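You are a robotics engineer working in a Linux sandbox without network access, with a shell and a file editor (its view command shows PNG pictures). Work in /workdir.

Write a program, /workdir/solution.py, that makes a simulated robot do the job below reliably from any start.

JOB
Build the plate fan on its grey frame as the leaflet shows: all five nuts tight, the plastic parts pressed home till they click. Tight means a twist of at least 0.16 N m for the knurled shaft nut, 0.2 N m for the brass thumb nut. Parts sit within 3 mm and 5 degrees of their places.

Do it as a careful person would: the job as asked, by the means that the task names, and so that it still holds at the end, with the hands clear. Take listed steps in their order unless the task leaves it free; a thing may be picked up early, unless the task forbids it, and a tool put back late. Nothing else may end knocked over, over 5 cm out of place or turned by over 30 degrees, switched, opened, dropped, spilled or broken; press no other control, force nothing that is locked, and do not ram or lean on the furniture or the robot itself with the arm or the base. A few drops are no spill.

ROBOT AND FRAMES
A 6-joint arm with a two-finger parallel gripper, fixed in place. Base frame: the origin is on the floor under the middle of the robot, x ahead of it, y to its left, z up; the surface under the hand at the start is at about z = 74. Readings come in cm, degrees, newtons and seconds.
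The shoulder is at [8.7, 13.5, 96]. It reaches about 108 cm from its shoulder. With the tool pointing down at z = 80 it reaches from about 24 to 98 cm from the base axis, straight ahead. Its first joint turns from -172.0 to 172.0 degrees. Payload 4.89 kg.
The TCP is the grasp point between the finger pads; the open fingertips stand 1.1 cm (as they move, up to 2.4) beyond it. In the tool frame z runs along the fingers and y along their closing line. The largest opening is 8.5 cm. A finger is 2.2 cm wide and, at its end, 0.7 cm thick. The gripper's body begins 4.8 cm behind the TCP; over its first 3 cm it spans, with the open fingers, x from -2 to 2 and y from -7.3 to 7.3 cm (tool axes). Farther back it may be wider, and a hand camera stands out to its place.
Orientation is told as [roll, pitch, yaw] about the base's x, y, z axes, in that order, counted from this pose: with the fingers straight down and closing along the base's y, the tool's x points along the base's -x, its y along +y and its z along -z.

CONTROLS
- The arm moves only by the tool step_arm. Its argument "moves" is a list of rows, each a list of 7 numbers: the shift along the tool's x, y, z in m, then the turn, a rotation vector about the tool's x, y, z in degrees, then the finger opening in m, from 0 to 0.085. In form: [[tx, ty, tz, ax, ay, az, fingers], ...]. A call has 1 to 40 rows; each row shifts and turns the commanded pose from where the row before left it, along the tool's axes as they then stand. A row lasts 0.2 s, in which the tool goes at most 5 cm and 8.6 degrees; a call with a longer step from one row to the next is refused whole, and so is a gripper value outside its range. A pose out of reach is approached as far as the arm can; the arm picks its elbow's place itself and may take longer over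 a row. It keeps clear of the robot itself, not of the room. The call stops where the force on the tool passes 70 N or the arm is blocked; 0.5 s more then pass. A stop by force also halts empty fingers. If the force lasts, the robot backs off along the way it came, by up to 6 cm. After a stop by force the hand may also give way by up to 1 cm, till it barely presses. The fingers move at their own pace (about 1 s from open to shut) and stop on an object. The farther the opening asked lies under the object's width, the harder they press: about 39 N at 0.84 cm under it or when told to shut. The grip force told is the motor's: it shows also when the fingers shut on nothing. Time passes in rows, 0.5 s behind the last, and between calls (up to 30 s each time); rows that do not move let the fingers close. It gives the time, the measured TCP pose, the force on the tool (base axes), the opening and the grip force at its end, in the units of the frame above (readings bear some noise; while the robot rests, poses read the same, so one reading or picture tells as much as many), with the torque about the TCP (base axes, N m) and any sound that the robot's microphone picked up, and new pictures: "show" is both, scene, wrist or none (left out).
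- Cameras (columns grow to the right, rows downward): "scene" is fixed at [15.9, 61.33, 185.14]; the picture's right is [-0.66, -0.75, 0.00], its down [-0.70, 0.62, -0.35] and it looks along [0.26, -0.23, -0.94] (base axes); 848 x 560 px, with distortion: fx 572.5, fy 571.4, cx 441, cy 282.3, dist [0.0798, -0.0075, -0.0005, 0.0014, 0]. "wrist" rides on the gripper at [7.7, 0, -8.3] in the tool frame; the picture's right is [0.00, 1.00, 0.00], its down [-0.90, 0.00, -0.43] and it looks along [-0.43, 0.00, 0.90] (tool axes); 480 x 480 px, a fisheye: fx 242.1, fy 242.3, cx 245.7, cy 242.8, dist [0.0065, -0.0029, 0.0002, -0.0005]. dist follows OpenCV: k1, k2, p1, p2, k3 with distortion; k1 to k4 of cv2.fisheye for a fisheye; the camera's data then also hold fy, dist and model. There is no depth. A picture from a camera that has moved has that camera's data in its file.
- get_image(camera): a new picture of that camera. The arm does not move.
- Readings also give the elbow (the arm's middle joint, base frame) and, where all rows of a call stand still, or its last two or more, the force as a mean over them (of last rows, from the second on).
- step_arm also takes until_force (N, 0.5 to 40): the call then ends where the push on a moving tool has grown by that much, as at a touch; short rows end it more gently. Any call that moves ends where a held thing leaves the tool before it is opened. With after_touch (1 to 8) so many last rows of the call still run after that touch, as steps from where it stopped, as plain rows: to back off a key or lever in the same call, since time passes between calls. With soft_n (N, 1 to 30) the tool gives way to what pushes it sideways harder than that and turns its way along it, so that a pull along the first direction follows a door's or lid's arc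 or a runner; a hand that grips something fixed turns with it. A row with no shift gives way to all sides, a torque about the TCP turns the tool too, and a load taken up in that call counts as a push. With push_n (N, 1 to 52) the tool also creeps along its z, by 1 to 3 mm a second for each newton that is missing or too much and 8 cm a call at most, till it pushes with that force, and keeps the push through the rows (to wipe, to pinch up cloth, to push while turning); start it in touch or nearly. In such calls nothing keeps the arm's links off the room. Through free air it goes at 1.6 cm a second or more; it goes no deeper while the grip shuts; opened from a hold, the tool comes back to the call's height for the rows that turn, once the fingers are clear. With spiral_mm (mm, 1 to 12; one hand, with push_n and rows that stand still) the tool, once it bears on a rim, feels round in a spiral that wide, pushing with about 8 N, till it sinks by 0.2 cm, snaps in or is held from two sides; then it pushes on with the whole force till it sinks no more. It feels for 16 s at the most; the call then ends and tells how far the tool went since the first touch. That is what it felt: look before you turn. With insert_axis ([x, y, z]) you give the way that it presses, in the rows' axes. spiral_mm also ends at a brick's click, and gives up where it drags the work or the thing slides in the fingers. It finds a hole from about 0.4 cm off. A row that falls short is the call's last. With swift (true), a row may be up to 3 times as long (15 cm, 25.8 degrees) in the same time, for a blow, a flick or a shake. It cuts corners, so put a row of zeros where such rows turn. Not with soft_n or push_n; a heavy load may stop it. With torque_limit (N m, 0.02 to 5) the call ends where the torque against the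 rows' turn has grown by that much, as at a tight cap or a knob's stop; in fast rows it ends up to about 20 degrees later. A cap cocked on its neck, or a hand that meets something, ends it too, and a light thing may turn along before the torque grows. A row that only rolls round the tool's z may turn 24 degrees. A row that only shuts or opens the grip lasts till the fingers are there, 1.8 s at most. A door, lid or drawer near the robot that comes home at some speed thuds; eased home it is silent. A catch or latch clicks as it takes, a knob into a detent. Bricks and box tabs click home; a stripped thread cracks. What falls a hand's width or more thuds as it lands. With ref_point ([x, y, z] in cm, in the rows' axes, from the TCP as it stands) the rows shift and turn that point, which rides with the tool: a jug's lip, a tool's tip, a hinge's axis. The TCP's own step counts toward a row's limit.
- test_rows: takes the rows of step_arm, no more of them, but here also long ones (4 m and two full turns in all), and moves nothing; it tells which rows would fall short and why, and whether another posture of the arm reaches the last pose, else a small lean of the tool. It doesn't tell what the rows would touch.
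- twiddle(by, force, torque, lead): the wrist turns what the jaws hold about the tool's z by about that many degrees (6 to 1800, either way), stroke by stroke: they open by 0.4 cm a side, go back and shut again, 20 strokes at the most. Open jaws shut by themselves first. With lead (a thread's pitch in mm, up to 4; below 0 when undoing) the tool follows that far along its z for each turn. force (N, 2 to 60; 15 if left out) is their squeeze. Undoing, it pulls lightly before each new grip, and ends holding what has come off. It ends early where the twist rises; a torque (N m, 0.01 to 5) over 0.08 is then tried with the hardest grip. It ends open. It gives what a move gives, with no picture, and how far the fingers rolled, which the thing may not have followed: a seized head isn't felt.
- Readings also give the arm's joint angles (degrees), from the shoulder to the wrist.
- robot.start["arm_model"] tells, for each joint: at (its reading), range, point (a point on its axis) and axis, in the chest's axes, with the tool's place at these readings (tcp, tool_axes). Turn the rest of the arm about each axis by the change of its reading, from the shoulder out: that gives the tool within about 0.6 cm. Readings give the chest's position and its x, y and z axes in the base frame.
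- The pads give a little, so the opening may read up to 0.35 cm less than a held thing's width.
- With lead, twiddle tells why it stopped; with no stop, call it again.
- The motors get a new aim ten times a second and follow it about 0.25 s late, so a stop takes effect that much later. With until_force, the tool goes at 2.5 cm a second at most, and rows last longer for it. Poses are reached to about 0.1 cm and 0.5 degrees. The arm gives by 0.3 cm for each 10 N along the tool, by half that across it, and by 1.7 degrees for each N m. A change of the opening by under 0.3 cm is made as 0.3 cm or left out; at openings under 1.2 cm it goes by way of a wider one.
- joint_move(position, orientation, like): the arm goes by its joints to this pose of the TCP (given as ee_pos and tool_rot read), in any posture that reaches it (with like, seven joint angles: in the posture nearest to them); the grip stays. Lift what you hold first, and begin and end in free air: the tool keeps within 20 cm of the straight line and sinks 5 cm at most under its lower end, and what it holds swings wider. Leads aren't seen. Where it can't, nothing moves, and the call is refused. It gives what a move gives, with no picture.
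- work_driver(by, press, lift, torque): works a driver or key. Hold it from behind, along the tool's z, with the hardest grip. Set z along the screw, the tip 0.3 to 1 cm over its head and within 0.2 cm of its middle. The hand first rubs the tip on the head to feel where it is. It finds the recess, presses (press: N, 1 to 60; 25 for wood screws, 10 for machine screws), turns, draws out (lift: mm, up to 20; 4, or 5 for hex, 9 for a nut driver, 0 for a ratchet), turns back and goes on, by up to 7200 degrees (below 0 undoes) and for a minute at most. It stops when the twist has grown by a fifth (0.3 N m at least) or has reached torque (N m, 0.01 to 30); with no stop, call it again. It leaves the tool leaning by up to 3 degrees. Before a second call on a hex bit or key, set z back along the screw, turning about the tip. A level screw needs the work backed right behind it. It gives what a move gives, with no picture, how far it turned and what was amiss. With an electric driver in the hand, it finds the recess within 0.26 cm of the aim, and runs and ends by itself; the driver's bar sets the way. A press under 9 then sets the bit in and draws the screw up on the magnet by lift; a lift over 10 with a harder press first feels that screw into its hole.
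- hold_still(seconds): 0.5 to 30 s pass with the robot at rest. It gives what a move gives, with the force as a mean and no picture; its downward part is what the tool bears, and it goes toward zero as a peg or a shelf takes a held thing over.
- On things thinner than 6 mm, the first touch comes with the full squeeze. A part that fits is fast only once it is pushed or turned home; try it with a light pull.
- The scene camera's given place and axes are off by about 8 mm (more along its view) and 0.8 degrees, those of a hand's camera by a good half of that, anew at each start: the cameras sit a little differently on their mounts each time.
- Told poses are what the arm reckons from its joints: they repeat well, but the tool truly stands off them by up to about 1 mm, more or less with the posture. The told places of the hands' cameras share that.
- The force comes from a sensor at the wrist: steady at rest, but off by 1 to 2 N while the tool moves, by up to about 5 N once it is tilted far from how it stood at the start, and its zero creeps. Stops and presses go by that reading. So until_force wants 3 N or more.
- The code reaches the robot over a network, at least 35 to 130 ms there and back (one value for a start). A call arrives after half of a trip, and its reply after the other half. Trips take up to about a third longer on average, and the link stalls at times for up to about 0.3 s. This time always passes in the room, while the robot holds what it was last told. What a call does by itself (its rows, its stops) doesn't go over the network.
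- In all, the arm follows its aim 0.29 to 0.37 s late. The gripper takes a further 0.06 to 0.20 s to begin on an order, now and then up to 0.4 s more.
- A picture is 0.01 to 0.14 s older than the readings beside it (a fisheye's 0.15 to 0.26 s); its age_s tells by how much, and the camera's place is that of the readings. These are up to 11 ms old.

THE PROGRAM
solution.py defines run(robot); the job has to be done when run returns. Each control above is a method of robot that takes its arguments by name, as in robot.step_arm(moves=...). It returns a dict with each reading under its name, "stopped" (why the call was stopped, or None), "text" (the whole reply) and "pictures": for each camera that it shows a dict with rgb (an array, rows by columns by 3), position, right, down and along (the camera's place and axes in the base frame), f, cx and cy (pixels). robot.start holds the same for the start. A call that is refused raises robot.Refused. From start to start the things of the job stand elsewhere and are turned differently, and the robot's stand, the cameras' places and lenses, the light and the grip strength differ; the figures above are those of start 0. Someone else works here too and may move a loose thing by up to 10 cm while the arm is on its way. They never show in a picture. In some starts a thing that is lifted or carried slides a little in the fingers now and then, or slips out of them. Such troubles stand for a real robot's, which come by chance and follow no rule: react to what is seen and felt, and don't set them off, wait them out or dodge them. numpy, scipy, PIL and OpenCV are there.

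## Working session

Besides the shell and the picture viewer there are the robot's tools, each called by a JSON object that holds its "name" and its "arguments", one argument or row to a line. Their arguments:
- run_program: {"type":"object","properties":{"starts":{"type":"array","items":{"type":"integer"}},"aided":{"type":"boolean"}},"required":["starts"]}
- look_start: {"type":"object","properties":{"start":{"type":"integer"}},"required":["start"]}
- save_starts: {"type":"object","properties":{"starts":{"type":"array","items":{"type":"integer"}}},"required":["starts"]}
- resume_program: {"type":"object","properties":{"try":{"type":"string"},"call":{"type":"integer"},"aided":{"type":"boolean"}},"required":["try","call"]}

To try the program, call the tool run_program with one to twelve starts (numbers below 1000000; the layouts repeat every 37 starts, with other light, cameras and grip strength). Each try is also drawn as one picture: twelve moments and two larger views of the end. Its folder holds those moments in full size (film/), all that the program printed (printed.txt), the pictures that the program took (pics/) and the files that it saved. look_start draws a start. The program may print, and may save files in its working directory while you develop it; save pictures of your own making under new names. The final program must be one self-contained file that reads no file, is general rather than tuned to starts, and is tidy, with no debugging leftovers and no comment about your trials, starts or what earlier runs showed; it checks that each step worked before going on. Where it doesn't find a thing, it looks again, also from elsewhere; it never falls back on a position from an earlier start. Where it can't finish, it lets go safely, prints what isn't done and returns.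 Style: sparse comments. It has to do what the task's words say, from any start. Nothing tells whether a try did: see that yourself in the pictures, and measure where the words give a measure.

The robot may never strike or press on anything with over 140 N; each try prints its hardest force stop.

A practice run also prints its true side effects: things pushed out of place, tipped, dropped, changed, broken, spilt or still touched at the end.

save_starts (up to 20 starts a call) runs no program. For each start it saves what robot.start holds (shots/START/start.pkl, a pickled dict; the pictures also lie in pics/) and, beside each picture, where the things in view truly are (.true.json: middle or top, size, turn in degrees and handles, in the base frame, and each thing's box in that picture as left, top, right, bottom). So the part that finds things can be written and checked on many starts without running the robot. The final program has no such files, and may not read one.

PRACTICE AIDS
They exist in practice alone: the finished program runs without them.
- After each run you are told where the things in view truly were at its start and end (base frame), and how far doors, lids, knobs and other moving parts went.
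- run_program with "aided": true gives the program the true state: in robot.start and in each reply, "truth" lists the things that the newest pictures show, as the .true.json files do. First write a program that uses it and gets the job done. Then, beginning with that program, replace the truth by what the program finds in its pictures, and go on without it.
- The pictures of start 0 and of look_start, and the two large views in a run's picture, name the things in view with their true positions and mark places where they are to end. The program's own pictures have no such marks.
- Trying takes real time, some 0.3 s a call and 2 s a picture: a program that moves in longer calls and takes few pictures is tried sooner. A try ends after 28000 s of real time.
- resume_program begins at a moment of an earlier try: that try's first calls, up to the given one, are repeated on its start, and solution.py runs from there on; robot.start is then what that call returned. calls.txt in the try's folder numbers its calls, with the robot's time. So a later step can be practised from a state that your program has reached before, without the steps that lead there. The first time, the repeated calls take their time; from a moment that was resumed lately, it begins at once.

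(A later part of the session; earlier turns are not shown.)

```bash
cd /workdir/dev; cat src/c_view.py
```

```text
class View:
    """One picture. A hand camera's place is the TCP plus a lever, its axes the told ones turned by a twist."""

    def __init__(self, picture, arm=None, mount=None):
        self.picture = picture
        self.told = np.array([picture["right"], picture["down"], picture["along"]], float)
        self.axes, self.pos = self.told, np.array(picture["position"], float)
        rgb = picture["rgb"].astype(np.float32)
        self.usable = np.ones(rgb.shape[:2], np.uint8)
        if arm is not None:
            self.tcp, self.tool = arm.pos, arm.rot
            self.remount(mount)
            self.mask_hand(arm.gap)
        soft = cv2.blur(rgb, (5, 5))
        green = (soft[..., 1] > 1.3 * soft[..., 0]) & (soft[..., 1] > 1.12 * soft[..., 2]) & (soft[..., 1] > 45)
        mat = np.median(soft[green], axis=0) if green.mean() > 0.02 else MAT
        self.rgb = rgb * np.float32(np.divide(MAT, mat))

    def remount(self, mount):
        self.pos = self.tcp + mount[:3] @ self.told
        self.axes = Rotation.from_rotvec(mount[3:6], degrees=True).as_matrix().T @ self.told

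    def mask_hand(self, gap):
        rows, cols = np.indices(self.usable.shape)
        self.usable[np.hypot(cols - self.picture["cx"], rows - self.picture["cy"]) > 1.05 * self.picture["f"]] = 0
        for box in hand_points(gap)[:-2]:
            self.usable[self.region(self.tcp + box @ self.tool.T)] = 0
        self.usable = cv2.erode(self.usable, np.ones((5, 5), np.uint8))

    def region(self, points, margin=0):
        """The pixels that a convex thing with these points covers."""
        mask = np.zeros_like(self.usable)
        cv2.fillConvexPoly(mask, cv2.convexHull(self.project(points).round().astype(np.int32)), 1)
        return cv2.dilate(mask, np.ones((2 * margin + 1,) * 2, np.uint8)) > 0

    def outlines(self):
        soft = cv2.GaussianBlur(np.sqrt(np.maximum(self.rgb, 0) + 4), (0, 0), 0.9)
        return np.tanh(np.sqrt((cv2.Sobel(soft, -1, 1, 0) ** 2 + cv2.Sobel(soft, -1, 0, 1) ** 2).sum(2)) / 6)

    def project(self, points):
        p, k = self.picture, self.picture["dist"]
        x, y, z = np.moveaxis((np.asarray(points) - self.pos) @ self.axes.T, -1, 0)
        if p["model"] == "fisheye":
            r = np.hypot(x, y) + 1e-9
            t = np.arctan2(r, z)
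            scale = t * np.polyval([*k[3::-1], 1.0], np.minimum(t * t, 3.0)) / r
            u, v = x * scale, y * scale
        else:
            a, b = np.clip([x, y] / np.maximum(z, 1e-3), -1.5, 1.5)
            r2 = a * a + b * b
            scale = np.polyval([k[4], k[1], k[0], 1.0], r2)
            u = a * scale + 2 * k[2] * a * b + k[3] * (r2 + 2 * a * a)
            v = b * scale + 2 * k[3] * a * b + k[2] * (r2 + 2 * b * b)
        return np.stack([p["f"] * u + p["cx"], p["fy"] * v + p["cy"]], -1)

    def sample(self, pixels):
        """Colours at a 2-D array of pixels, and which of them show the room."""
        pixels = pixels.astype(np.float32)
        return (cv2.remap(self.rgb, pixels, None, cv2.INTER_CUBIC, borderMode=cv2.BORDER_REPLICATE),
                cv2.remap(self.usable, pixels, None, cv2.INTER_NEAREST) > 0)

    def plan(self, centre, half, height, step):
        """The picture as a map of a level plane: rows along x, columns along y."""
        points = lattice(centre, half, step) + height * UP
        return (points[..., 0], points[..., 1], *self.sample(self.project(points)))


def disc(radius):
    return cv2.getStructuringElement(cv2.MORPH_ELLIPSE, (2 * radius + 1,) * 2)


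def shades(rgb):
    """Colour as its difference from the bench mat: two hues and, weighted lightly, the brightness."""
    def features(c):
        c = np.maximum(np.asarray(c, np.float32), 0)
        total = c.sum(-1) + 45
        return np.stack([(c[..., 0] - c[..., 1]) / total, (c[..., 2] - c[..., 1]) / total, 0.2 * np.log(total)], -1)
    return features(rgb) - features(MAT)


def foreign(rgb):
    """0 on the mat, even in shadow, up to 1 on anything that is not green."""
    rgb = np.maximum(rgb, 0)
    green = (rgb[..., 1] - np.maximum(rgb[..., 0], 0.8 * rgb[..., 2] + 0.2 * rgb[..., 0])) / (rgb[..., 1] + 12)
    return np.clip((0.24 - green) / 0.16, 0, 1)


def find_edges(view, points, normals, rims, reach):
    """For each model point the nearby pixel with the strongest step of its tint, and the way across the edge."""
    pixels = view.project(points)
    along = view.project(points + 0.01 * np.cross(normals, UP)) - pixels
    along /= np.linalg.norm(along, axis=1, keepdims=True)
    across = along[:, ::-1] * (1, -1)
    across *= np.sign(((view.project(points + 0.01 * normals) - pixels) * across).sum(1))[:, None]
    steps = np.arange(-reach - 1, reach + 1.01, 0.25)
    grid = pixels[:, None, None] + steps[:, None, None] * across[:, None, None] + np.array([[-1], [0], [1]]) * along[:, None, None]
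    rgb, seen = view.sample(grid.reshape(len(points), -1, 2))
    level = (rgb * rims[:, None, 7:]).sum(2).reshape(len(points), -1, 3).mean(2)
    drop = level[:, :-6] - level[:, 6:]
    best = drop.argmax(1)
    inner = np.clip(best, 1, drop.shape[1] - 2)
    before, peak, after = (drop[np.arange(len(points)), inner + i] for i in (-1, 0, 1))
    shift = steps[inner + 3] + 0.125 * (before - after) / np.minimum(before - 2 * peak + after, -1e-6)
    # A low side that faces the camera would blur into the edge above it.
    side = ((view.project(points - rims[:, 6:7] * UP) - pixels) * across).sum(1)
    expected = seen.all(1) & ((side < 0.5) | (side > 3.5))
    return pixels + shift[:, None] * across, across, expected, expected & (best == inner) & (peak > 5)


def edge_errors(view, points, edges):
    pixels, across, _, found = edges
    return ((view.project(points[found]) - pixels[found]) * across[found]).sum(1)


def fit_rims(view, rims, pose, reaches=(5, 3, 2, 1.5), free=(0, 1, 2), hidden=None):
    """Refines pose (x, y, yaw, rise) on the picture's edges; also gives the share and number of edge points met."""
    pose, free = np.array([*pose, 0.0][:4], float), list(free)
    shown = rims if hidden is None else rims[~hidden(view, placed(rims[:, :3], pose), pose)]

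    def points(change):
        moved = pose.copy()
        moved[free] += change
        return placed(shown[:, :3], moved) + moved[3] * UP

    for reach in reaches:
        edges = find_edges(view, points(0), shown[:, 3:6] @ spin(pose[2]).T, shown, reach)
        if edges[3].sum() < 10:
            return pose, 0.0, 0
        fit = least_squares(lambda c: np.r_[edge_errors(view, points(c), edges), 0.1 * c], np.zeros(len(free)),
                            loss="cauchy", f_scale=0.25 * reach)
        pose[free] += fit.x
    met = int((np.abs(edge_errors(view, points(0), edges)) < 0.7).sum())
    return pose, met / edges[2].sum(), met


def match(view, kind, centre, half, step):
    """Places (likeness, x, y, yaw) where the picture shows the kind's top face with mat round it, the best first."""
    outer = kind.face[0][0]
    margin = 2.6 if kind is IMPELLER else 1.5
    size = int(((np.hypot(*outer) if kind.square else outer) + margin) / step) + 1
    x, y, rgb, seen = view.plan(centre, half + size * step, kind.top, step)
    image = shades(rgb) * seen[..., None]
    energy, mat = (image ** 2).sum(2), (1 - foreign(rgb)) * seen
    u, v = np.indices((2 * size + 1,) * 2) * step - size * step
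    blur = max(0.5, np.linalg.norm(view.pos - at(centre, kind.top)) / view.picture["f"] / step)
    best, turn = np.zeros(x.shape, np.float32), np.zeros(x.shape)
    for yaw in np.arange(0, 180, 80 * step) if kind.square else (0.0,):
        c, s = heading(yaw)

        def beyond(extent):
            if kind.square:
                return np.maximum(np.abs(c * u + s * v) - extent[0], np.abs(c * v - s * u) - extent[1])
            return np.hypot(u, v) - extent

        face = np.zeros((*u.shape, 3), np.float32) + np.float32(MAT)
        for extent, colour in kind.face:
            face += np.clip(0.5 - beyond(extent) / step, 0, 1)[..., None] * (colour - face)
        window = np.float32(beyond(outer) < (0.0 if kind in (GUARD, IMPELLER) else 0.8))
        model = shades(cv2.GaussianBlur(face, (0, 0), blur)) * window[..., None]
        common = sum(cv2.filter2D(image[..., i], -1, model[..., i]) for i in range(3))
        likeness = 2 * common / (cv2.filter2D(energy, -1, window) + (model ** 2).sum())
        if kind is not GUARD:
            around = np.float32(np.abs(beyond(outer) - margin + 0.5) < 0.5)
            likeness *= np.minimum(cv2.filter2D(mat, -1, around / around.sum()) / 0.62, 1)
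        turn[likeness > best] = yaw
        best = np.maximum(best, likeness)
    peaks = (best > 0.6) & (best == cv2.dilate(best, np.ones((size, size), np.uint8))) & seen
    peaks &= np.hypot(x - centre[0], y - centre[1]) <= half
    return sorted(zip(best[peaks].tolist(), x[peaks], y[peaks], turn[peaks]), reverse=True)


def search_frame(view, centre, half, step, openings=0.7):
    """The frame's likeliest pose near centre: solid where its plate and ring are, mat in its openings and round it."""
    size = int(18 / step)
    u, v = np.indices((2 * size + 1,) * 2) * step - size * step
    layers = []
    for height in (0.4, 5.5):
        x, y, rgb, seen = view.plan(centre, half + size * step, height, step)
        layers.append(np.float32((2 * foreign(rgb) - 1) * seen))
    ring = np.float32(np.abs(np.hypot(u, v) - 8.05) < 0.35)
    ring_score = cv2.filter2D(layers[1], -1, ring / ring.sum())
    best = (-1.0, None)
    for yaw in range(0, 360, 4):
        c, s = heading(yaw)
        a, b = c * u + s * v, c * v - s * u
        solid = frame_relief(a, b) > 0
        near = cv2.dilate(np.uint8(solid), np.ones((int(4 / step),) * 2, np.uint8)) > 0
        middle = np.hypot(u, v) < 7.0
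        model = sum(sign * mask / mask.sum() for sign, mask in (
            (1, solid & ~middle), (-1, near & ~solid & ~middle), (openings, solid & middle), (-openings, ~solid & middle)))
        score = (cv2.filter2D(layers[0], -1, np.float32(model)) + 0.6 * ring_score) / (2.6 + 2 * openings)
        score[np.hypot(x - centre[0], y - centre[1]) > half] = -1
        i = np.unravel_index(score.argmax(), score.shape)
        best = max(best, (float(score[i]), (x[i], y[i], yaw)), key=lambda item: item[0])
    return best


def behind_frame(fitted):
    """A test for points that the frame or its fitted parts hide from a view; the guard is seen through."""
    solid = [step for step in fitted if step.kind is not GUARD]

    def hidden(view, points, pose):
        rays = view.pos - points
        rises = np.r_[np.arange(0.45, 6, 0.2), np.arange(6, 11, 0.4)]
        samples = points[:, None] + rises[:, None] * (rays / rays[:, 2:])[:, None]
        x, y, z = np.moveaxis(local(samples, pose), -1, 0)
        return (frame_relief(x, y, solid) > z).any(1)
    return hidden


def calibrate(views, poses, mount):
    """The hand camera's mount and the frame's pose, from views of the bare frame with its pose in each."""
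    rims, hidden = frame_rims(), behind_frame(())
    shown = [rims[~hidden(view, placed(rims[:, :3], pose), pose)] for view, pose in zip(views, poses)]
    state = np.r_[mount, poses[0][:3]]

    def errors(state):
        for view in views:
            view.remount(state)
        return np.concatenate([edge_errors(view, placed(r[:, :3], state[6:]), e) for view, r, e in zip(views, shown, edges)]
                              + [state[:6] - mount])

    for scale, reach in ((3.0, 2.0), (0.5, 3.0), (0.4, 2.0), (0.35, 1.5)):
        edges = [find_edges(view, placed(r[:, :3], pose) + pose[3] * UP, r[:, 3:6] @ spin(pose[2]).T, r, reach)
                 for view, r, pose in zip(views, shown, poses)]
        state = least_squares(errors, state, loss="cauchy", f_scale=scale).x
        met = (np.abs(errors(state)) < 0.7).sum() / sum(e[2].sum() for e in edges)
        poses = [(*state[6:], 0.0)] * len(views)
    return state[:6], state[6:], met


def guard_turn(view, centre):
    """The guard's yaw, from the four arms that stand out of its rim."""
    yaws = np.arange(0.0, 90.0, 0.5)
    angles = (yaws[:, None] + (45, 135, 225, 315)).ravel()
    spots = np.multiply.outer(np.linspace(9.0, 10.7, 6), np.c_[heading(angles).T, 0 * angles]) + at(centre, 3.55)
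    rgb, seen = view.sample(view.project(spots))
    dark = ((foreign(rgb) - 0.3) * seen).reshape(6, -1, 4).sum((0, 2))
    return yaws[np.convolve(np.r_[dark[-4:], dark, dark[:4]], np.ones(9), "valid").argmax()]


def fit_part(view, kind, pose, reaches=(3, 2, 1.5)):
    pose, share, _ = fit_rims(view, part_rims(kind), pose, reaches, (0, 1, 2) if kind.period else (0, 1))
    return pose[:3], share


@dataclass(eq=False)
class Find:
    kind: Kind
    pose: tuple
    likeness: float
    rival: float = 0.0    # by how much another kind fits that place better

    @property
    def rank(self):
        return self.likeness - 2 * self.rival

    @property
    def sure(self):
        return self.likeness > 0.72 and not self.rival


def identify(view, kinds, centre, half, step):
    finds = [Find(kind, (x, y, guard_turn(view, (x, y)) if kind is GUARD else yaw), likeness)
             for kind in kinds for likeness, x, y, yaw in match(view, kind, centre, half, step)]
    for find in finds:
        find.rival = max(other.likeness - find.likeness for other in finds
                         if apart(other.pose, find.pose) < min(max(other.kind.bulk, find.kind.bulk), 8.5))
    return [find for find in finds if find.rank > 0.55]


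def outlined(kind, blob):
    """A tumbled part as a box round the blob's points, its width along the axis about which it is to be rolled."""
    centre, (length, width), yaw = cv2.minAreaRect(np.float32(blob))
    if (length > width) != (kind is SLEEVE or max(length, width) > 7):
        length, width, yaw = width, length, yaw + 90
    height = np.clip(np.prod(kind.size) / (length * width + 1e-3), min(kind.size), max(kind.size))
    shape = Kind(kind.name, height, (), ((length / 2, width / 2),), kind.tint, width, max(0.15, height / 2 - 1.45),
                 np.hypot(length, width) / 2, dome=max(kind.size) - height, upright=kind)
    return Find(shape, (*centre, yaw), 0.5)


def as_lying(kind, blob, eye):
    """The blob's points, moved along their rays to the height at which its size best fits one of the kind's sides."""
    drops = eye[2] - BENCH - np.multiply(kind.size, 1.0 if kind.square else 0.6)
    blobs = [np.float32((eye + (blob - eye) * drop / (eye[2] - blob[0, 2]))[:, :2]) for drop in drops]
    misfits = [np.abs(np.sort(cv2.minAreaRect(blobs[i])[1]) - np.sort(np.delete(kind.size, i))).sum() for i in range(3)]
    return blobs[np.argmin(misfits)]


def strays(view, kind, centre, half, covered):
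    """Things on the mat, outside the covered pixels, that by size and colour could be a part of this kind, however it lies."""
    points = lattice(centre, half + kind.bulk, 0.08) + np.mean(kind.size) / 2 * UP
    pixels = view.project(points).astype(np.float32)
    rgb, seen = view.sample(pixels)
    rgb = cv2.blur(rgb, (3, 3))
    things = np.uint8((foreign(rgb) > 0.4) & (cv2.remap(covered, pixels, None, cv2.INTER_NEAREST) == 0) | ~seen)
    count, labels = cv2.connectedComponents(cv2.morphologyEx(things, cv2.MORPH_OPEN, np.ones((3, 3), np.uint8)))
    cut_off = set(np.r_[labels[0], labels[-1], labels[:, 0], labels[:, -1], labels[~seen]])
    least, middle, most = sorted(kind.size)
    finds = []
    for blob in (labels == i for i in range(1, count) if i not in cut_off):
        red, green, blue = rgb[blob].mean(0)
        coloured = (red > 1.7 * blue) == (kind.tint is WARM) and (red + green > 80 or kind is CAPACITOR)
        if coloured and blob.sum() * 0.08 ** 2 > 0.4 * least * middle:
            find = outlined(kind, as_lying(kind, points[blob], view.pos))
            short, long = sorted(find.kind.size[:2])
            if 0.75 * least < short < 1.35 * middle + 0.3 and 0.75 * middle < long < 1.35 * most + 0.3 and find.kind.width < 8:
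                finds.append(find)
    return finds


def marked(view, kind, pose):
    """How strongly anything pale, such as a screw or a tag, stands out on a square part's top."""
    x, y, rgb, _ = view.plan(pose, kind.bulk, kind.top, 0.05)
    inside = (np.abs(local(np.dstack([x, y, x]), pose)[..., :2]) < np.subtract(kind.rims[0], 0.35)).all(2)
    blue = cv2.blur(rgb[..., 2], (4, 4))[inside]
    return (blue.max() - np.median(blue)) / (np.median(blue) + 30)


def arrivals(before, after):
    """Where the later of two maps shows a thing, not blue and not a mere shadow, that the earlier does not."""
    before, after = (cv2.GaussianBlur(np.maximum(rgb, 0), (0, 0), 1) + 10 for rgb in (before, after))
    thing = (foreign(after - 10) > 0.4) & (after[..., 2] < 1.3 * after[..., 0] + 5)
    gain = np.log(after / before)
    level = gain.mean(2)
    changed = np.linalg.norm(np.sqrt(after) - np.sqrt(before), axis=2) > 1.0
    unshaded = (np.ptp(gain, axis=2) > 0.2) | (level > 0.15) | (np.hypot(*np.gradient(level)) > 0.035)
    both = np.ones(thing.shape, np.uint8)
    for mask, hole in ((changed, 12), (unshaded, 30)):
        mask = cv2.morphologyEx(np.uint8(mask & thing), cv2.MORPH_CLOSE, disc(2))
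        both &= binary_fill_holes(mask) & (distance_transform_edt(1 - mask) < hole)
    return cv2.morphologyEx(both, cv2.MORPH_OPEN, disc(2))


def carve(before, after, points, levels, relief):
    """The space over these points of the frame that two or more views show newly filled, and none empty."""
    flat = lattice((3.0, 0.0), 33, 0.12) - BENCH * UP
    filled, empty = np.zeros((2, len(levels), *relief.shape), int)
    for pair in zip(before, after):
        (old, seen_old), (new, seen_new) = (view.sample(view.project(placed(flat, frame))) for view, frame in pair)
        layers = np.dstack([seen_old & seen_new, arrivals(old, new)])
        eye = local(pair[1][0].pos, pair[1][1])
        for k, level in reversed(list(enumerate(levels))):
            cells = np.float32(eye + (points - eye) * eye[2] / (eye[2] - level) - flat[0, 0])[..., 1::-1] / 0.12
            seen, arrived = np.moveaxis(cv2.remap(layers, cells, None, cv2.INTER_NEAREST), 2, 0)
            filled[k] += seen & arrived
            empty[k] += seen > arrived
            for hidden in (np.floor(cells[relief >= level]) + corner for corner in np.ndindex(2, 2)):
                layers[(*np.clip(hidden, 0, len(flat) - 1).astype(int).T[::-1], 0)] = 0
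    return (filled >= 2) & (empty == 0) & (levels[:, None, None] > relief + 0.1)


def find_fallen(kind, before, after, fitted, loose):
    """Points in the frame's axes of the level section through a part that has fallen into, onto or against it."""
    points, levels = lattice((3.0, 0.0), 22, 0.2) - BENCH * UP, np.arange(0.3, 12.5, 0.2)
    relief = frame_relief(points[..., 0], points[..., 1], [step for step in fitted if step.kind is not GUARD])
    space, beyond = carve(before, after, points, levels, relief), beyond_frame(points)
    for find in loose:
        space &= (beyond < 0) | (np.linalg.norm(placed(points, after[0][1]) - at(find.pose, 0), axis=2) > find.kind.bulk + 0.5)
    pieces = label(space)[0]
    depth = 0.2 * distance_transform_edt(np.pad(space, ((0, 1), (0, 0), (0, 0))))[:-1]
    depth *= pieces == pieces.flat[(depth * (beyond < 2.5)).argmax()]
    if depth.max() < 0.3 * min(kind.size) or np.count_nonzero(depth) * 0.2 ** 3 < 0.4 * np.prod(kind.size):
        return None
    k, i, j = np.argwhere(depth > 0.8 * depth.max()).mean(0).round().astype(int)
    section = points[cv2.morphologyEx(np.uint8(depth[k] > 0), cv2.MORPH_OPEN, disc(int(1.25 * min(kind.size)))) > 0]
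    section = section[np.linalg.norm(section - points[i, j], axis=1) < 0.55 * np.linalg.norm(kind.size)]
    return section + levels[k] * UP if len(section) > 12 and beyond[i, j] < max(2.5, kind.bulk) else None


def hub_votes(kind, views):
    """For points of the room, how well all views agree that they are on the inner or the outer circle of the hub's top."""
    marks = []
    for view, _ in views:
        rgb = cv2.GaussianBlur(view.rgb, (0, 0), 0.7)
        if kind is GUARD:
            level = np.clip(np.log((rgb.mean(2) + 1) / 75), -0.5, 0.6)
            grey = np.clip(0.9 - 2.5 * np.ptp(rgb, axis=2) / (rgb.mean(2) + 20), -0.3, 0.5)
            mark = np.dstack([grey + level, grey - level])
        else:
            blue = cv2.dilate(np.uint8(rgb[..., 2] > 1.15 * rgb[..., 1] + 4), disc(2))
            mark = np.dstack([view.outlines() * blue] * 2)
        marks.append(np.float32((mark - 0.5) * view.usable[..., None]))
    return lambda points: sum(cv2.remap(mark, np.float32(view.project(points)), None, cv2.INTER_LINEAR)
                              for (view, _), mark in zip(views, marks))


def find_hub(kind, before, after):
    """The middle of the hub's top and the axis of an impeller or guard that has come to lean on the frame."""
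    level = np.multiply.outer((1.1, 1.5) if kind is GUARD else (2.12, 2.58), [(*heading(a), 0.0) for a in range(0, 360, 15)])

    def axes(lean):
        return Rotation.from_rotvec([*lean, 0.0]).as_matrix().T

    def misfit(state, votes):
        return -np.trace(votes(state[:3] + level @ axes(state[3:])).mean(1)) / 2

    votes, frame = hub_votes(kind, after), after[0][1]
    grid = lattice(frame, 26, 0.25)
    space = np.moveaxis([votes(grid + height * UP) for height in np.arange(0, 17, 0.25)], (0, 3), (3, 0)).copy()
    starts = []
    for lean in (0.2 * np.subtract(cell, 4) for cell in np.ndindex(9, 9) if apart(cell, (4, 4)) < 4.3):
        score = sum(layer[11 + i:i - 12, 11 + j:j - 12, 11 + k:k - 12:2] for layer, circle in zip(space, level @ axes(lean))
                    for i, j, k in np.round(circle / 0.25).astype(int))
        i, j, k = np.unravel_index(score.argmax(), score.shape)
        starts.append((score.max(), [*grid[i + 11, j + 11] + (2 * k + 11) * 0.25 * UP, *lean]))
    fits = [minimize(misfit, start, (votes,), "Nelder-Mead", options={"initial_simplex": start + 0.2 * np.eye(6, 5)})
            for _, start in sorted(starts)[-6:]]
    best = min(fits, key=lambda fit: fit.fun)
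    if best.fun > min(misfit(best.x, hub_votes(kind, before)), 0.0) - 0.6 or beyond_frame(local(best.x[:3], frame)) > kind.bulk:
        return None
    return best.x[:3], axes(best.x[3:])[2]


class Ground:
    """Where a view shows the mat, and the bench: the mat with the things that lie on it."""
    STEP = 0.3

    def __init__(self, view, centre, half):
        x, y, rgb, seen = view.plan(centre, half, 0.0, self.STEP)
        self.eye, self.corner = view.pos, np.array([x[0, 0], y[0, 0]])
        self.mat = (foreign(cv2.blur(rgb, (2, 2))) < 0.5) & seen
        self.bench = binary_fill_holes(self.mat)

    def islands(self):
        _, _, stats, middles = cv2.connectedComponentsWithStats(np.uint8(self.bench & ~self.mat))
        area = stats[1:, cv2.CC_STAT_AREA] * self.STEP ** 2
        return list(self.corner + self.STEP * middles[1:, ::-1][(area > 0.9) & (area < 400)])

    def behind(self, layer, points):
        """Whether the layer (mat or bench) is seen through each point, so that nothing else stands there."""
        drop = np.maximum(self.eye[2] - points[..., 2:], 1e-3)
        feet = self.eye[:2] + (points[..., :2] - self.eye[:2]) * (self.eye[2] - BENCH) / drop
        cells = np.clip((feet - self.corner) / self.STEP + 1.5, 0, len(layer) + 1).astype(int)
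        return np.pad(layer, 1)[cells[..., 0], cells[..., 1]]


@dataclass
class Grasp:
    pos: np.ndarray
    yaw: float
    tilt: float
    width: float
    play: float = 1.6
    cost: float = 0.0

    @classmethod
    def over(cls, xy, tips, yaw, tilt, width, **more):
        """With the fingertips' lowest edge at this height."""
        fingers = attitude(yaw, tilt)[:, 2]
        middle = at(xy, tips + 1.1 * abs(heading(tilt)[1])) + fingers * (1, 1, 0)
        return cls(middle - tip_length(width) * fingers, yaw, tilt, width, **more)

    @property
    def pose(self):
        return self.pos, self.yaw, self.tilt

    @property
    def gap(self):
        return min(8.5, self.width + self.play)


def pinches(section, tips):
    """Grasps across the section of a fallen part; the narrow way, upright and in the middle is best."""
    grasps = []
    for yaw in range(0, 360, 10):
        turned = section @ spin(yaw)
        middle, width = (turned.min(0) + turned.max(0)) / 2, np.ptp(turned[:, 1]) + 0.1
        grasps += [Grasp.over(spin(yaw) @ (middle + (shift, 0, 0)), tips, yaw, tilt, width, play=1.0,
                              cost=25 * width + tilt ** 2 / 10 + 25 * abs(shift))
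                   for tilt in (0, 10, -10, 22, -22) for shift in (0, 0.4, -0.4, 0.8, -0.8) if width < 7.7]
    return grasps


def hub_grasps(kind, top, axis):
    """Grasps that lean as the hub does."""
    grasps = []
    for yaw in range(0, 360, 5):
        tilt, askew = np.degrees(np.arcsin((axis @ spin(yaw))[:2]))
        if abs(askew) < 6:
            pos = top + (kind.tips - kind.top + tip_length(kind.width)) * axis
            grasps.append(Grasp(pos, yaw, tilt, kind.width, play=2.0, cost=5 * abs(askew)))
    return grasps


class Hold:
    """A part in the fingers, and how it looked there when they had shut."""

    def __init__(self, kind, pose, grasp, arm, view):
        self.kind, self.source, self.grasp, self.gap = kind, pose, grasp, arm.gap
        self.foot = arm.rot.T @ (at(pose, 0) - arm.pos) * (1, 0, 1)
        turn = pose[2] - arm.yaw
        self.turn = 90 * round(turn / 90) if kind.square else turn if kind is GUARD else 0.0
        faces = [rim(kind.rims[0] if kind.square else kind.width / 2, kind.top, 0.0, PALE)[:, :3]]
        if kind is GUARD:
            lug = min(STUDS, key=lambda stud: apart(placed([*stud, 0.0], pose), view.pos))
            faces.append(rim(0.86, 3.55, 0.0, PALE, lug)[:, :3])
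        self.marks = [np.nonzero(view.region(placed(face, pose), 3) & (view.usable > 0)) for face in faces]
        self.looks = view.outlines()
        body = rim(kind.rims[0] if kind.square else 2.1 if kind is GUARD else kind.bulk, 0.0, 0.0, PALE)[:, :3]
        self.hides = view.region(placed(np.vstack([body, body + kind.height * UP]), pose), 6)

    def slide(self, view):
        """By how many pixels it has slid in the fingers; infinite if it no longer looks the same."""
        outlines, slides = view.outlines(), []
        shifts = np.indices((49, 13)).reshape(2, -1).T - (24, 6)
        for rows, cols in self.marks:
            alike = [np.corrcoef(self.looks[rows, cols], outlines[rows + down, cols + right])[0, 1] for down, right in shifts]
            slides.append(np.abs(shifts[np.argmax(alike)]).max() if max(alike) > 0.42 else np.inf)
        return max(slides)
```

```bash
cd /workdir/dev; cat src/d_site.py
```

```text
class Site:
    """What is known of the bench, and the moves by which the hand looks at it."""

    def __init__(self, robot):
        self.robot, self.arm = robot, Arm(robot)
        wrist = robot.start["pictures"]["wrist"]
        lever = np.subtract(wrist["position"], self.arm.pos)
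        self.camera = self.arm.rot.T @ lever
        self.mount = np.r_[np.array([wrist["right"], wrist["down"], wrist["along"]]) @ lever, 0.0, 0.0, 0.0]
        self.frame = self.hold = None
        self.fitted, self.loose, self.grounds, self.upset = [], [], [], set()

    @property
    def hang(self):
        """How far the fingertips or the held part reach below the TCP."""
        return 3.0 if self.hold is None else -(self.arm.rot @ self.hold.foot)[2]

    @property
    def cruise(self):
        return SAFE + max(self.hang, 3.0)

    def has(self, kind):
        return any(step.kind is kind for step in self.fitted)

    def in_reach(self, points, spare=1.5):
        return self.arm.slack(np.asarray(points) * (1, 1, 0) + (BENCH + SAFE + 5) * UP) > spare

    def lift(self):
        for _ in range(3):
            if self.arm.height < self.cruise - 0.4:
                self.arm.rise(self.cruise - self.arm.height, 1.5)

    def travel(self, pos, yaw, tilt=0.0, exact=False):
        """Up, across and, feeling for anything in the way, down."""
        self.lift()
        above = at(pos, max(self.cruise, pos[2] - BENCH))
        if not self.arm.move(above, yaw, tilt):
            return False
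        if above[2] > pos[2] + 0.7 and not self.arm.rise(pos[2] + 0.6 - self.arm.aim[2], 0.5, until_force=6):
            return False
        return self.arm.move(pos, yaw, tilt, exact) if exact or above[2] > pos[2] else True

    def picture(self):
        view = View(self.robot.get_image(camera="wrist")["pictures"]["wrist"], self.arm, self.mount)
        if self.hold is not None:
            view.usable[self.hold.hides] = 0
        return view

    def scene(self):
        return View(self.robot.get_image(camera="scene")["pictures"]["scene"])

    def look(self, xy, height, yaw=None):
        """A picture with the camera over xy, or as near to that as the arm reaches."""
        arm, out = self.arm, self.arm.outward(xy)
        for yaw, tilt in ((out, 0), (out + 155, 0), (out + 155, 25)) if yaw is None else ((yaw, 0),):
            pos = at(xy, height) - attitude(yaw, tilt) @ self.camera
            pos[2] = max(pos[2], BENCH + self.cruise)
            if arm.slack(pos, yaw, tilt) > 1.5:
                break
        pos = arm.drawn_in(pos, yaw, tilt, 1.5)
        pos[:2] += heading(bearing_of(pos - arm.axis)) * max(25 - apart(pos, arm.axis), 0.0)
        self.travel(pos, arm.outward(pos) - np.clip(arm.roll(pos, yaw), -165, 165), tilt)
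        return self.picture()

    def find_frame(self):
        """Where it last stood, else where the scene camera sees it, with the arm swung out of the way."""
        arm, guess = self.arm, self.frame
        openings = 0.0 if self.has(IMPELLER) else 0.7
        for swing in (None, -20, 50, 10, -50, None):
            if guess is not None:
                view = self.look(guess, 34)
                score, pose = search_frame(view, guess, 14, 0.3, openings)
                if score > 0.48:
                    self.frame = np.array(pose)
                    return view
            if swing is not None:
                self.travel(at(arm.axis[:2] + 40 * heading(swing), 32), swing)
            scene = self.scene()
            middle = scene.pos + scene.axes[2] * (BENCH - scene.pos[2]) / scene.axes[2][2]
            score, pose = search_frame(scene, middle, 50, 0.5, openings)
            guess = pose if score > 0.35 else None
        raise Failed("the frame was not found")

    def calibrate(self):
        for _ in range(3):
            views = [self.find_frame()]
            centre, out = self.frame[:2], self.arm.outward(self.frame)
            views += [self.look(centre, 24.5, out + turn) for turn in (-135, -45, 45, 135)]
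            views += [self.look(centre + 9 * heading(out + turn), 28, out) for turn in (-90, 90)]
            poses = [fit_rims(view, frame_rims(), search_frame(view, centre, 2.5, 0.25)[1], free=(0, 1, 2, 3),
                              hidden=behind_frame(()))[0] for view in views]
            mount, frame, met = calibrate(views, poses, self.mount)
            if met > 0.78:
                self.mount, self.frame = mount, frame
                self.grounds += [Ground(view, frame, 45) for view in views]
                return
        raise Failed("the frame could not be measured")

    def fit_frame(self, view, reaches=(7, 4, 2.5, 1.5)):
        pose, share, met = fit_rims(view, frame_rims(), self.frame, reaches, hidden=behind_frame(self.fitted))
        return pose[:3], share, met

    def measure_frame(self, place):
        """The frame lies loose, so it is measured anew for every part."""
        guarded = self.has(GUARD)
        for _ in range(3):
            xy = placed([*place, 0.0], self.frame) if guarded else self.frame
            out = self.arm.outward(xy)
            yaw = bearing_of(xy[:2] - self.frame[:2]) + 90 if guarded else self.frame[2]
            yaw = out + wrap(yaw - out, 180 if guarded else 90)
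            for turn in (0, 90, 180):
                pose, share, met = self.fit_frame(self.look(xy, 24.5, yaw + turn))
                if share > (0.35 if guarded else 0.65) and met > 70:
                    self.frame = pose
                    return
                if share < 0.2:
                    break
            self.frame = self.fit_frame(self.find_frame())[0]
        raise Failed("the frame could not be measured")

    def frame_views(self):
        """Pictures of the frame from five sides, each with the frame's pose."""
        views = []
        for place, turn in (((1, 0), 90), ((13, 0), 90), ((1, 12), 0), ((-11, 0), 90), ((1, -12), 0)):
            xy = placed([*place, 0.0], self.frame)
            out = self.arm.outward(xy)
            views.append(self.look(xy, 30, out + wrap(self.frame[2] + turn - out, 180)))
        pose, share, _ = max(map(self.fit_frame, views), key=lambda fit: fit[2])
        return [(view, pose if share > 0.35 else self.frame.copy()) for view in views]

    def frame_stayed(self, view, place):
        pose, share, _ = self.fit_frame(view, (3, 2, 1.5))
        return share > 0.27 and apart(*(placed([*place, 0.0], p) for p in (pose, self.frame))) < 0.35

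    def note(self, view, centre, half, step):
        kinds = {step.kind for step in LEAFLET[len(self.fitted):]}
        ground = Ground(view, centre, 55)
        finds = [find for find in identify(view, kinds, centre, half, step)
                 if beyond_frame(local(at(find.pose, 0), self.frame)) > 0
                 and (find.likeness > 0.72 or ground.behind(ground.bench, at(find.pose, find.kind.top)))]
        self.loose += finds
        for kind in kinds & self.upset:
            others = [find for find in self.known() if find.kind is not kind and not find.kind.upright]
            tumbled = strays(view, kind, centre, half, self.silhouettes(view, centre, half + 12, others))
            self.loose += tumbled
            finds += tumbled
        return finds

    def survey(self, spacing, height):
        """Looks from above at everything that lies on the mat, and at whatever those looks bring into sight."""
        self.grounds.append(Ground(self.scene(), self.frame, 75))
        spots = [spot for ground in self.grounds for spot in ground.islands()]
        done = []
        while True:
            spots = [spot for spot in spots if 9 < apart(spot, self.frame) < 70 and apart(spot, self.arm.axis) < 111
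                     and all(apart(spot, other) > spacing for other in done)]
            if not spots:
                return
            last = max(spots, key=lambda spot: bearing_of(spot - self.arm.axis[:2]))
            done.append(np.mean([spot for spot in spots if apart(spot, last) < spacing], axis=0))
            view = self.look(done[-1], height)
            self.note(view, done[-1], spacing + 8, 0.0045 * height)
            self.grounds.append(Ground(view, done[-1], 55))
            spots += self.grounds[-1].islands()

    def known(self):
        """The likeliest finds, one for each place and no more of a kind than are still to be fitted."""
        left, kept = [step.kind for step in LEAFLET[len(self.fitted):]], []
        for find in sorted(self.loose, key=lambda find: -find.likeness):
            if find.sure and find.kind in left and all(apart(find.pose, other.pose) > 1.5 for other in kept):
                kept.append(find)
                left.remove(find.kind)
        return kept + [find for find in self.loose if find.kind.upright and all(apart(find.pose, other.pose) > 2 for other in kept)]

    def relief(self, points, finds):
        """Height of the frame and of these loose parts over points of the bench."""
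        x, y, _ = np.moveaxis(local(points, self.frame), -1, 0)
        heights = frame_relief(x, y, self.fitted) * 1.0
        for find in finds:
            x, y, _ = np.moveaxis(local(points, find.pose), -1, 0)
            for mask, height in part_solids(find.kind, x, y):
                heights = np.maximum(heights, mask * height)
        return heights

    def silhouettes(self, view, centre, half, finds):
        """The pixels in which a view shows the frame or these loose parts."""
        points = lattice(centre, half, 0.15).reshape(-1, 3)
        heights = self.relief(points, finds)
        mask = np.zeros_like(view.usable)
        for level in np.arange(0.0, heights.max(), 0.2):
            cols, rows = np.clip(view.project(points[heights > level] + level * UP).round().astype(int), 0, len(mask) - 1).T
            mask[rows, cols] = 1
        return cv2.dilate(mask, np.ones((5, 5), np.uint8))

    def on_bench(self, points):
        return np.any([ground.behind(ground.bench, points) for ground in self.grounds], axis=0)

    def crowding(self, grasps, part):
        """For each grasp, how near the hand comes to known things and how much of it is in unseen space."""
        leaning = any(grasp.tilt for grasp in grasps)
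        points = lattice(part, 32 if leaning else 16, 0.4).reshape(-1, 3)
        heights = self.relief(points, [find for find in self.known() if apart(find.pose, part) > 1.5])
        solid = np.vstack([(points + (heights[:, None] - down) * UP)[heights > down] for down in ((0, 2.5, 5) if leaning else (0,))])
        costs = []
        for grasp in grasps:
            boxes, rot = hand_boxes(grasp.gap), attitude(grasp.yaw, grasp.tilt)
            near = (solid - grasp.pos) @ rot
            near = near[(np.abs(near[:, :2]) < (12.5, 9.5)).all(1), None]
            aside = np.maximum(boxes[:, 0] - near, near - boxes[:, 1])[..., :2].max(2)
            danger = (np.interp(aside, (-0.6, 0, 0.5, 1.2, 2), (500, 300, 40, 4, 0))
                      * np.interp(boxes[:, 1, 2] - near[..., 2], (-1.5, 0, 0.5, 3), (0, 0.1, 0.5, 1)))
            body = grasp.pos + hand_points(grasp.gap + 1).reshape(-1, 3) * (1.15, 1.1, 1) @ rot.T
            unseen = (~self.on_bench(body[body[:, 2] < BENCH + 17])).sum()
            costs.append(danger.max(initial=0.0) + min(unseen, 100))
        return np.array(costs)

    def easiest(self, grasps, part, limit=np.inf):
        """The least crowded and costly of the grasps that the arm reaches."""
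        arm = self.arm
        grasps = [grasp for grasp in grasps if abs(arm.roll(grasp.pos, grasp.yaw)) < 170 and
                  arm.axis[2] + arm.wrist(*grasp.pose)[1] > BENCH + 12 and
                  min(arm.slack(grasp.pos + rise * UP, grasp.yaw, grasp.tilt) for rise in (0, SAFE + 1)) > (0.5 if grasp.tilt > 40 else 1.2)]
        crowding = self.crowding(grasps, part)
        for i in np.argsort(crowding + [abs(arm.roll(grasp.pos, grasp.yaw)) / 200 + grasp.cost for grasp in grasps]):
            if crowding[i] < limit and arm.reaches(*grasps[i].pose):
                return grasps[i]
        return None

    def free_spots(self, kind, near):
        """Places on the bench with room for the part and within the upright hand's reach, the best first."""
        points = lattice(self.frame, 70, 1.0)
        bench = self.on_bench(points)
        room = distance_transform_edt(bench & (self.relief(points, self.known()) == 0))
        out = np.linalg.norm(points[..., :2] - self.arm.axis[:2], axis=2)
        costs = (np.linalg.norm(points[..., :2] - near[:2], axis=2) + 2 * np.abs(out - np.clip(out, 52, 70))
                 - 8 * np.minimum(room, kind.bulk + 6) - 4 * np.minimum(distance_transform_edt(bench), 14))
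        usable = self.in_reach(points, 4) & (out > 38) & (room > kind.bulk + 1)
        spots = points[usable][np.argsort(costs[usable])]
        while len(spots):
            yield spots[0]
            spots = spots[np.linalg.norm(spots - spots[0], axis=1) > 5]

    def is_bare(self, spot, radius):
        ground = Ground(self.look(spot, 23 + radius), spot, radius + 3)
        patch = lattice(spot, radius, 0.3).reshape(-1, 3)
        patch = patch[np.linalg.norm(patch - spot, axis=1) < radius]
        return (~ground.behind(ground.mat, patch)).sum() < 2 + 0.01 * len(patch)
```

```bash
cd /workdir/dev; cat src/e_job.py
```

```text
class Job(Site):
    def locate(self, kind):
        """A loose part of this kind, measured from straight above: its shape as it lies, and its pose."""
        for spacing, height in ((16, 36), (11, 31), (8, 27), (None, None)):
            for _ in range(12):
                guesses = [find for find in self.loose if kind in (find.kind, find.kind.upright)]
                if not guesses:
                    break
                xy = max(guesses, key=lambda find: find.rank).pose
                view = self.look(xy, 24)
                self.loose = [find for find in self.loose if apart(find.pose, xy) > 9]
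                finds = [find for find in self.note(view, xy, 13, 0.1)
                         if apart(find.pose, xy) < 2.5 and kind in (find.kind, find.kind.upright)]
                for find in finds:
                    if find.kind.upright:
                        return find.kind, np.array(find.pose)
                    if find.sure or kind in self.upset and not find.rival:
                        find.pose, share = fit_part(view, kind, find.pose)
                        if share > (0.35 if find.sure else 0.6) and (kind not in self.upset or self.stands(kind, find.pose, view)):
                            return kind, find.pose
                self.loose = [find for find in self.loose if find not in finds]
            if spacing:
                if spacing < 10:
                    self.upset.add(kind)
                self.survey(spacing, height)
        raise Failed(f"no {kind.name} was found")

    def feel_top(self, kind, lowest):
        """Sets the fingertips on the top of the part below them and gives its foot's height."""
        gap = 4.15 if kind is IMPELLER else 0.0 if kind.square or kind is CAP else 0.7 * kind.width
        length = kind.height + tip_length(gap)
        self.arm.fingers(gap)
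        self.arm.rise(lowest + length - self.arm.height, 0.15, until_force=4)
        return self.arm.height - length

    def stands(self, kind, pose, view):
        """Whether a part that may have tumbled is the right way up, by its height and the marks on its top."""
        if kind in (GUARD, IMPELLER):
            return True
        grasp = self.plan_grasp(kind, pose)
        if grasp.tilt:
            return True
        self.arm.fingers(grasp.gap)
        self.travel(at(pose, max(kind.size) + 3.0), grasp.yaw, exact=True)
        if kind in (BLOCK, CAPACITOR) and max(marked(seen, kind, pose) for seen in (view, self.picture())) < 0.3:
            return False
        return -0.22 < self.feel_top(kind, -0.5) < 0.35

    def plan_grasp(self, kind, pose, foot=0.0):
        """Where the upright hand cannot get at a part, it leans."""
        for tilts, limit in (((0,), 150), ((0, 15, 25, 35, 45), np.inf)):
            grasps = [Grasp.over(pose, foot + kind.tips, pose[2] + turn, tilt, width, cost=tilt and 90 + tilt + 3 * skew + 5 * width)
                      for tilt in tilts for turn, width, skew in kind.sides()
                      if (width + skew / 10 < 8 if tilt else width < kind.width + 0.1 and not skew)]
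            grasp = self.easiest(grasps, pose, limit)
            if grasp:
                return grasp
        raise Failed(f"the {kind.name} lies out of reach")

    def plan_roll(self, kind, pose):
        """A grasp that leans toward the camera, with the fingertips clear of the side that is to go down."""
        grasps = []
        for yaw in (pose[2], pose[2] + 180):
            tips = at(pose[:2] + min(kind.size[0] / 2 - 1.1, 0.55) * heading(yaw), kind.tips + 0.55)
            if abs(self.arm.roll(tips, yaw)) < 100:
                grasps.append(Grasp(tips - tip_length(kind.width) * attitude(yaw, -30)[:, 2], yaw, -30, kind.width))
        return self.easiest(grasps, pose, 150)

    def plan_set_down(self, kind, pose, grasp, roll):
        """Where and how a part so taken goes back on the bench: rolled a quarter turn, or else where it is easier to take."""
        foot = at(pose, 0) + roll * np.r_[kind.size[0] * heading(grasp.yaw), kind.top] / 2
        foot = attitude(grasp.yaw, grasp.tilt).T @ (foot - grasp.pos)
        tilt, turn = grasp.tilt + 90 * roll, pose[2] - grasp.yaw
        for spot in self.free_spots(kind, pose):
            out = self.arm.outward(spot)
            yaws = out + (np.arange(-60, 61, 15) if roll else np.arange(-165, 166, 15))
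            to_roll = kind.upright and not roll
            if to_roll:
                yaws = yaws[np.abs(wrap(yaws + turn - out, 180)) < 35]
            down = self.easiest([Grasp(spot - attitude(yaw, tilt) @ foot, yaw, tilt, grasp.width) for yaw in yaws], spot, 100)
            if down and (not to_roll or self.plan_roll(kind, np.r_[spot[:2], down.yaw + turn])) and self.is_bare(spot, kind.bulk + 1):
                return down
        raise Failed(f"no room was found to set the {kind.name} down")

    def hover(self, kind, grasp):
        self.lift()
        self.arm.fingers(grasp.gap)
        return self.travel(grasp.pos + (kind.height - kind.tips + 0.8) * UP, grasp.yaw, grasp.tilt, exact=True)

    def shut(self, kind, grasp):
        """True if the fingers meet the part; one that has tumbled may be caught at any of its widths."""
        least, most = grasp.width - 0.35, grasp.width + 0.35
        if kind.upright:
            least, most = max(0.8, 0.6 * min(kind.upright.size)), grasp.gap - 0.2
        self.arm.fingers(least - 1.15)
        if least < self.arm.gap < most:
            return True
        self.arm.fingers(grasp.gap)
        return False

    def close_on(self, kind, grasp):
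        return self.arm.rise(grasp.pos[2] - self.arm.pos[2], 0.3, until_force=5) and self.shut(kind, grasp)

    def grasp(self, kind, pose, grasp):
        if not self.hover(kind, grasp):
            return False
        if not kind.upright:
            seen, share = fit_part(self.picture(), kind, pose, (5, 3, 2, 1.5))
            if share < 0.25 or apart(seen, pose) > (0.5 if grasp.tilt else 0.25):
                return False
        if not self.close_on(kind, grasp):
            return False
        self.hold = Hold(kind, pose, grasp, self.arm, self.picture())
        self.loose = [find for find in self.loose if apart(find.pose, pose) > 2]
        self.lift()
        return True

    def holding(self):
        return abs(self.arm.gap - self.hold.gap) < 0.5

    def let_go(self):
        self.arm.fingers(max(self.hold.gap, self.hold.grasp.width) + 1.0)
        self.hold = None

    def put_down(self, grasp=None):
        """Sets the held part on the bench, by default back where it was; False if it has slipped out."""
        hold, grasp = self.hold, grasp or self.hold.grasp
        if self.holding() and self.travel(grasp.pos + 4.5 * UP, grasp.yaw, grasp.tilt):
            self.arm.rise(-7.0, 0.18, until_force=4)
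        kind, held = hold.kind.upright or hold.kind, self.holding()
        self.upset.add(kind)
        self.loose += [Find(kind, (*xy[:2], 0.0), 1.0) for xy in [self.arm.pos] + [hold.source] * (not held)]
        self.let_go()
        self.lift()
        return held

    def pick(self, kind):
        """A tumbled part is first rolled upright, and a far one set down where the upright hand gets at it."""
        for _ in range(24):
            shape, pose = self.locate(kind)
            roll = self.plan_roll(shape, pose) if shape.upright else None
            grasp = roll or self.plan_grasp(shape, pose)
            down = self.plan_set_down(shape, pose, grasp, grasp is roll) if grasp.tilt or shape.upright else None
            if not self.grasp(shape, pose, grasp):
                self.upset.add(kind)
            elif down is None:
                return True
            elif not self.put_down(down):
                return False
        raise Failed(f"the {kind.name} could not be picked up")

    def slide_frame(self, shift):
        """Slides the frame over the mat, held by its shaft or the topmost part on that."""
        stack = [(done.kind, done.home) for done in self.fitted if done.place == SHAFT and done.kind is not STATOR]
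        kind, foot = stack[-1] if stack else (SPINDLE, 0.0)
        grasp = self.plan_grasp(kind, self.frame, foot)
        if self.hover(kind, grasp) and self.close_on(kind, grasp):
            start = self.arm.pos
            self.arm.shift(shift, 0.3, until_force=30)
            self.frame = self.frame + (self.arm.pos - start) * (1, 1, 0)
            self.arm.fingers(grasp.gap)

    def fallen(self, kind, before):
        """A part that lies in, on or against the frame: its shape, its pose and the grasps for it."""
        after = self.frame_views()
        self.frame = after[0][1]
        if kind in (IMPELLER, GUARD):
            hub = find_hub(kind, before, after)
            return hub and (kind, np.r_[hub[0][:2], 0.0], hub_grasps(kind, *hub))
        section = find_fallen(kind, before, after, self.fitted, [find for find in self.known() if not find.kind.upright])
        if section is None:
            return None
        x, y, z = section.mean(0)
        floor = frame_relief(x, y, self.fitted)
        section = placed(section, self.frame)
        find = outlined(kind, section[:, :2])
        return find.kind, np.array(find.pose), pinches(section, max(z - 1.3, floor * (floor < z - 0.5) + 0.12))

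    def take_out(self, kind, pose, grasp):
        """The hand goes as deep as it can; if what it then holds does not come freely, it lets go."""
        arm = self.arm
        down = self.plan_set_down(kind, pose, Grasp.over(pose, kind.tips, grasp.yaw, 0.0, grasp.width), False)
        arm.fingers(grasp.gap)
        self.travel(at(grasp.pos, SAFE + 8), grasp.yaw, grasp.tilt, exact=True)
        if arm.rise(grasp.pos[2] + 1.5 - arm.pos[2], 0.35, until_force=6):
            arm.rise(grasp.pos[2] - arm.pos[2], 0.1, until_force=5)
        if arm.pos[2] > grasp.pos[2] + 2.5 or not self.shut(kind, grasp):
            return
        self.hold, start = Hold(kind, pose, grasp, arm, self.picture()), arm.height
        arm.rise(0.7, 0.2)
        arm.rise(SAFE, 0.35, until_force=10)
        if arm.height > start + SAFE - 1:
            self.put_down(down)
        else:
            arm.rise(start - arm.height, 0.3, until_force=15)
            self.let_go()

    def fish(self, kind, before):
        """Takes a part that has slipped into or onto the frame out again, and sets it on the mat."""
        tried = []
        for _ in range(12):
            fallen = self.fallen(kind, before)
            if fallen is None:
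                return
            shape, pose, grasps = fallen
            for grasp in grasps:
                grasp.cost += 80 * sum(abs(wrap(grasp.yaw - old.yaw, 180)) < 25 and abs(grasp.tilt) == abs(old.tilt) for old in tried)
            grasp = self.easiest(grasps, pose)
            if grasp is None:
                return
            # Under the ring's wall there is no room for the fingers, so the frame is slid till the part lies between two spokes.
            place = local(at(pose, 0), self.frame)
            aside = place - 3.55 * np.sign(place) * (1, 1, 0)
            if (kind in (BEARING, SPACER, NUT) and 3 < apart(place, SHAFT) < 8 and np.linalg.norm(aside) > 0.6
                    and (tried or self.crowding([grasp], pose)[0] > 80)):
                self.slide_frame(spin(self.frame[2]) @ aside)
            else:
                tried.append(grasp)
                self.take_out(shape, pose, grasp)

    def way_nearer(self, places):
        """The shortest slide of the frame over bare mat that brings these places on it into reach."""
        home = bearing_of(self.arm.axis[:2] - self.frame[:2])
        grounds = [Ground(self.look(self.frame[:2] + 17 * heading(home + turn), 30), self.frame, 48) for turn in (-80, 0, 80)]
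        points = lattice(self.frame, 42, 0.5).reshape(-1, 3)
        points = points[~np.any([ground.behind(ground.mat, points) for ground in grounds], axis=0)]
        points = points[beyond_frame(local(points, self.frame)) > 0.7]
        weights = np.where(self.on_bench(points), 1.0, 10.0)
        ways = []
        for turn in range(-80, 81, 8):
            swept = np.zeros(len(points), bool)
            for length in range(1, 26):
                shift = length * np.r_[heading(home + turn), 0.0]
                swept |= beyond_frame(local(points - shift, self.frame)) < min(0.2 * length, 2.0)
                if self.in_reach(placed(places, self.frame) + shift, 2.5).all():
                    ways.append((length + 3 * weights[swept].sum(), shift))
                    break
        if not ways:
            raise Failed("the frame stands out of reach")
        return min(ways, key=lambda way: way[0])[1]

    def bring_near(self, step):
        """Slides the frame, held at its axis, until the upright hand reaches the step's seat."""
        places = [(*place, 0.0) for place in (STUDS if step.place in STUDS else [step.place])]
        for _ in range(4):
            self.measure_frame(step.place)
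            if self.in_reach(placed(places, self.frame), 1.0).all():
                return
            shift = self.way_nearer(places)
            self.measure_frame(SHAFT)
            self.slide_frame(shift)
        raise Failed("the frame could not be brought into reach")

    def seat_yaw(self, step):
        period = step.kind.period or 90
        out = self.arm.outward(placed([*step.place, 0.0], self.frame))
        return out + wrap(self.frame[2] - self.hold.turn - out, period)

    def seat(self, step, foot):
        """The TCP's place and yaw that hold the part over its seat, with its foot at this height."""
        yaw = self.seat_yaw(step)
        return placed([*step.place, foot], self.frame) - attitude(yaw) @ self.hold.foot, yaw

    def lower(self, step):
        """Down until the part rests; where it hangs on an edge, the hand pushes lightly, then feels for the hole."""
        arm = self.arm
        if step.snug < step.clear - 1:
            if arm.rise(step.snug + 0.9 + self.hang - arm.height, 0.3, until_force=4):
                arm.move(*self.seat(step, step.snug + 0.3), exact=True)
        stalls = 0
        while stalls < 3 and self.holding():
            before = arm.height
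            arm.rise(step.rest - 0.3 + self.hang - arm.height, 0.15, until_force=4)
            if arm.height - self.hang < step.rest + 0.2:
                arm.stay(3, push_n=5)
                return arm.height - self.hang > step.home - 0.18 and self.holding()
            if before - arm.height < 0.1:
                stalls += 1
                if stalls == 1:
                    arm.stay(4, push_n=8)
                elif stalls == 2:
                    arm.stay(4, push_n=8, spiral_mm=2.5)
        return False

    def insert(self, step):
        self.arm.clicked = False
        for _ in range(2):
            if self.holding() and self.travel(*self.seat(step, step.clear + 0.6), exact=True):
                view = self.picture()
                if not self.holding() or self.hold.slide(view) > 1 or not self.frame_stayed(view, step.place):
                    return False
                if self.lower(step):
                    return True
            if self.holding() and step.kind is not GUARD:
                self.measure_frame(step.place)
        return False

    def press(self, step):
        """With the fingertips on its top, ever harder till it clicks; they may slide off round a hub."""
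        arm = self.arm
        above, yaw = arm.pos + (step.kind.height - step.kind.tips + 0.9) * UP, arm.yaw
        self.let_go()
        for _ in range(3):
            arm.move(above, yaw, exact=True)
            self.feel_top(step.kind, step.home - 0.4)
            for force in range(8, 37, 4):
                if arm.clicked or arm.gap > arm.grip + 0.65:
                    break
                arm.stay(5, push_n=force)
            if arm.gap > arm.grip + 0.65:
                arm.fingers(step.kind.width + 1.0)
            if arm.clicked:
                return
        raise Failed(f"the {step.kind.name} did not click")

    def tighten(self, step):
        arm = self.arm
        self.hold = None
        for _ in range(7):
            reply = arm.take(self.robot.twiddle(by=1800, lead=step.pitch, torque=step.twist))
            arm.grip = arm.gap
            if "rose to the torque" in reply["text"]:
                arm.rise(step.kind.height + 1.0, 1.0)
                if self.feel_top(step.kind, step.home - 0.4) < step.home + 0.25:
                    return
                break
        raise Failed(f"the {step.kind.name} did not go tight on its seat")

    def fit(self, step):
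        before = None
        for _ in range(10):
            self.bring_near(step)
            before = before or self.frame_views()
            picked = self.pick(step.kind)
            if picked and self.insert(step):
                break
            if not picked or not self.put_down():
                self.fish(step.kind, before)
        else:
            raise Failed(f"the {step.kind.name} did not go onto its seat")
        if step.pressed:
            self.press(step)
        elif step.pitch:
            self.tighten(step)
        else:
            self.let_go()
        self.lift()
        self.fitted.append(step)

    def build(self):
        if self.frame is None:
            self.calibrate()
        for step in LEAFLET[len(self.fitted):]:
            self.fit(step)

    def withdraw(self):
        try:
            if self.hold is not None:
                self.put_down()
            self.arm.fingers(self.arm.gap + 1.0)
            self.lift()
            self.arm.rise(8.0, 2.0)
        except self.robot.Refused as trouble:
            print(f"The hand could not be drawn back: {trouble}")


def run(robot):
    job = Job(robot)
    try:
        job.build()
    except Exception as trouble:
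        left = ", ".join(step.kind.name for step in LEAFLET[len(job.fitted):])
        print(f"Stopped: {trouble}. Not fitted: {left}.")
    else:
        print("The fan is built.")
    job.withdraw()
```

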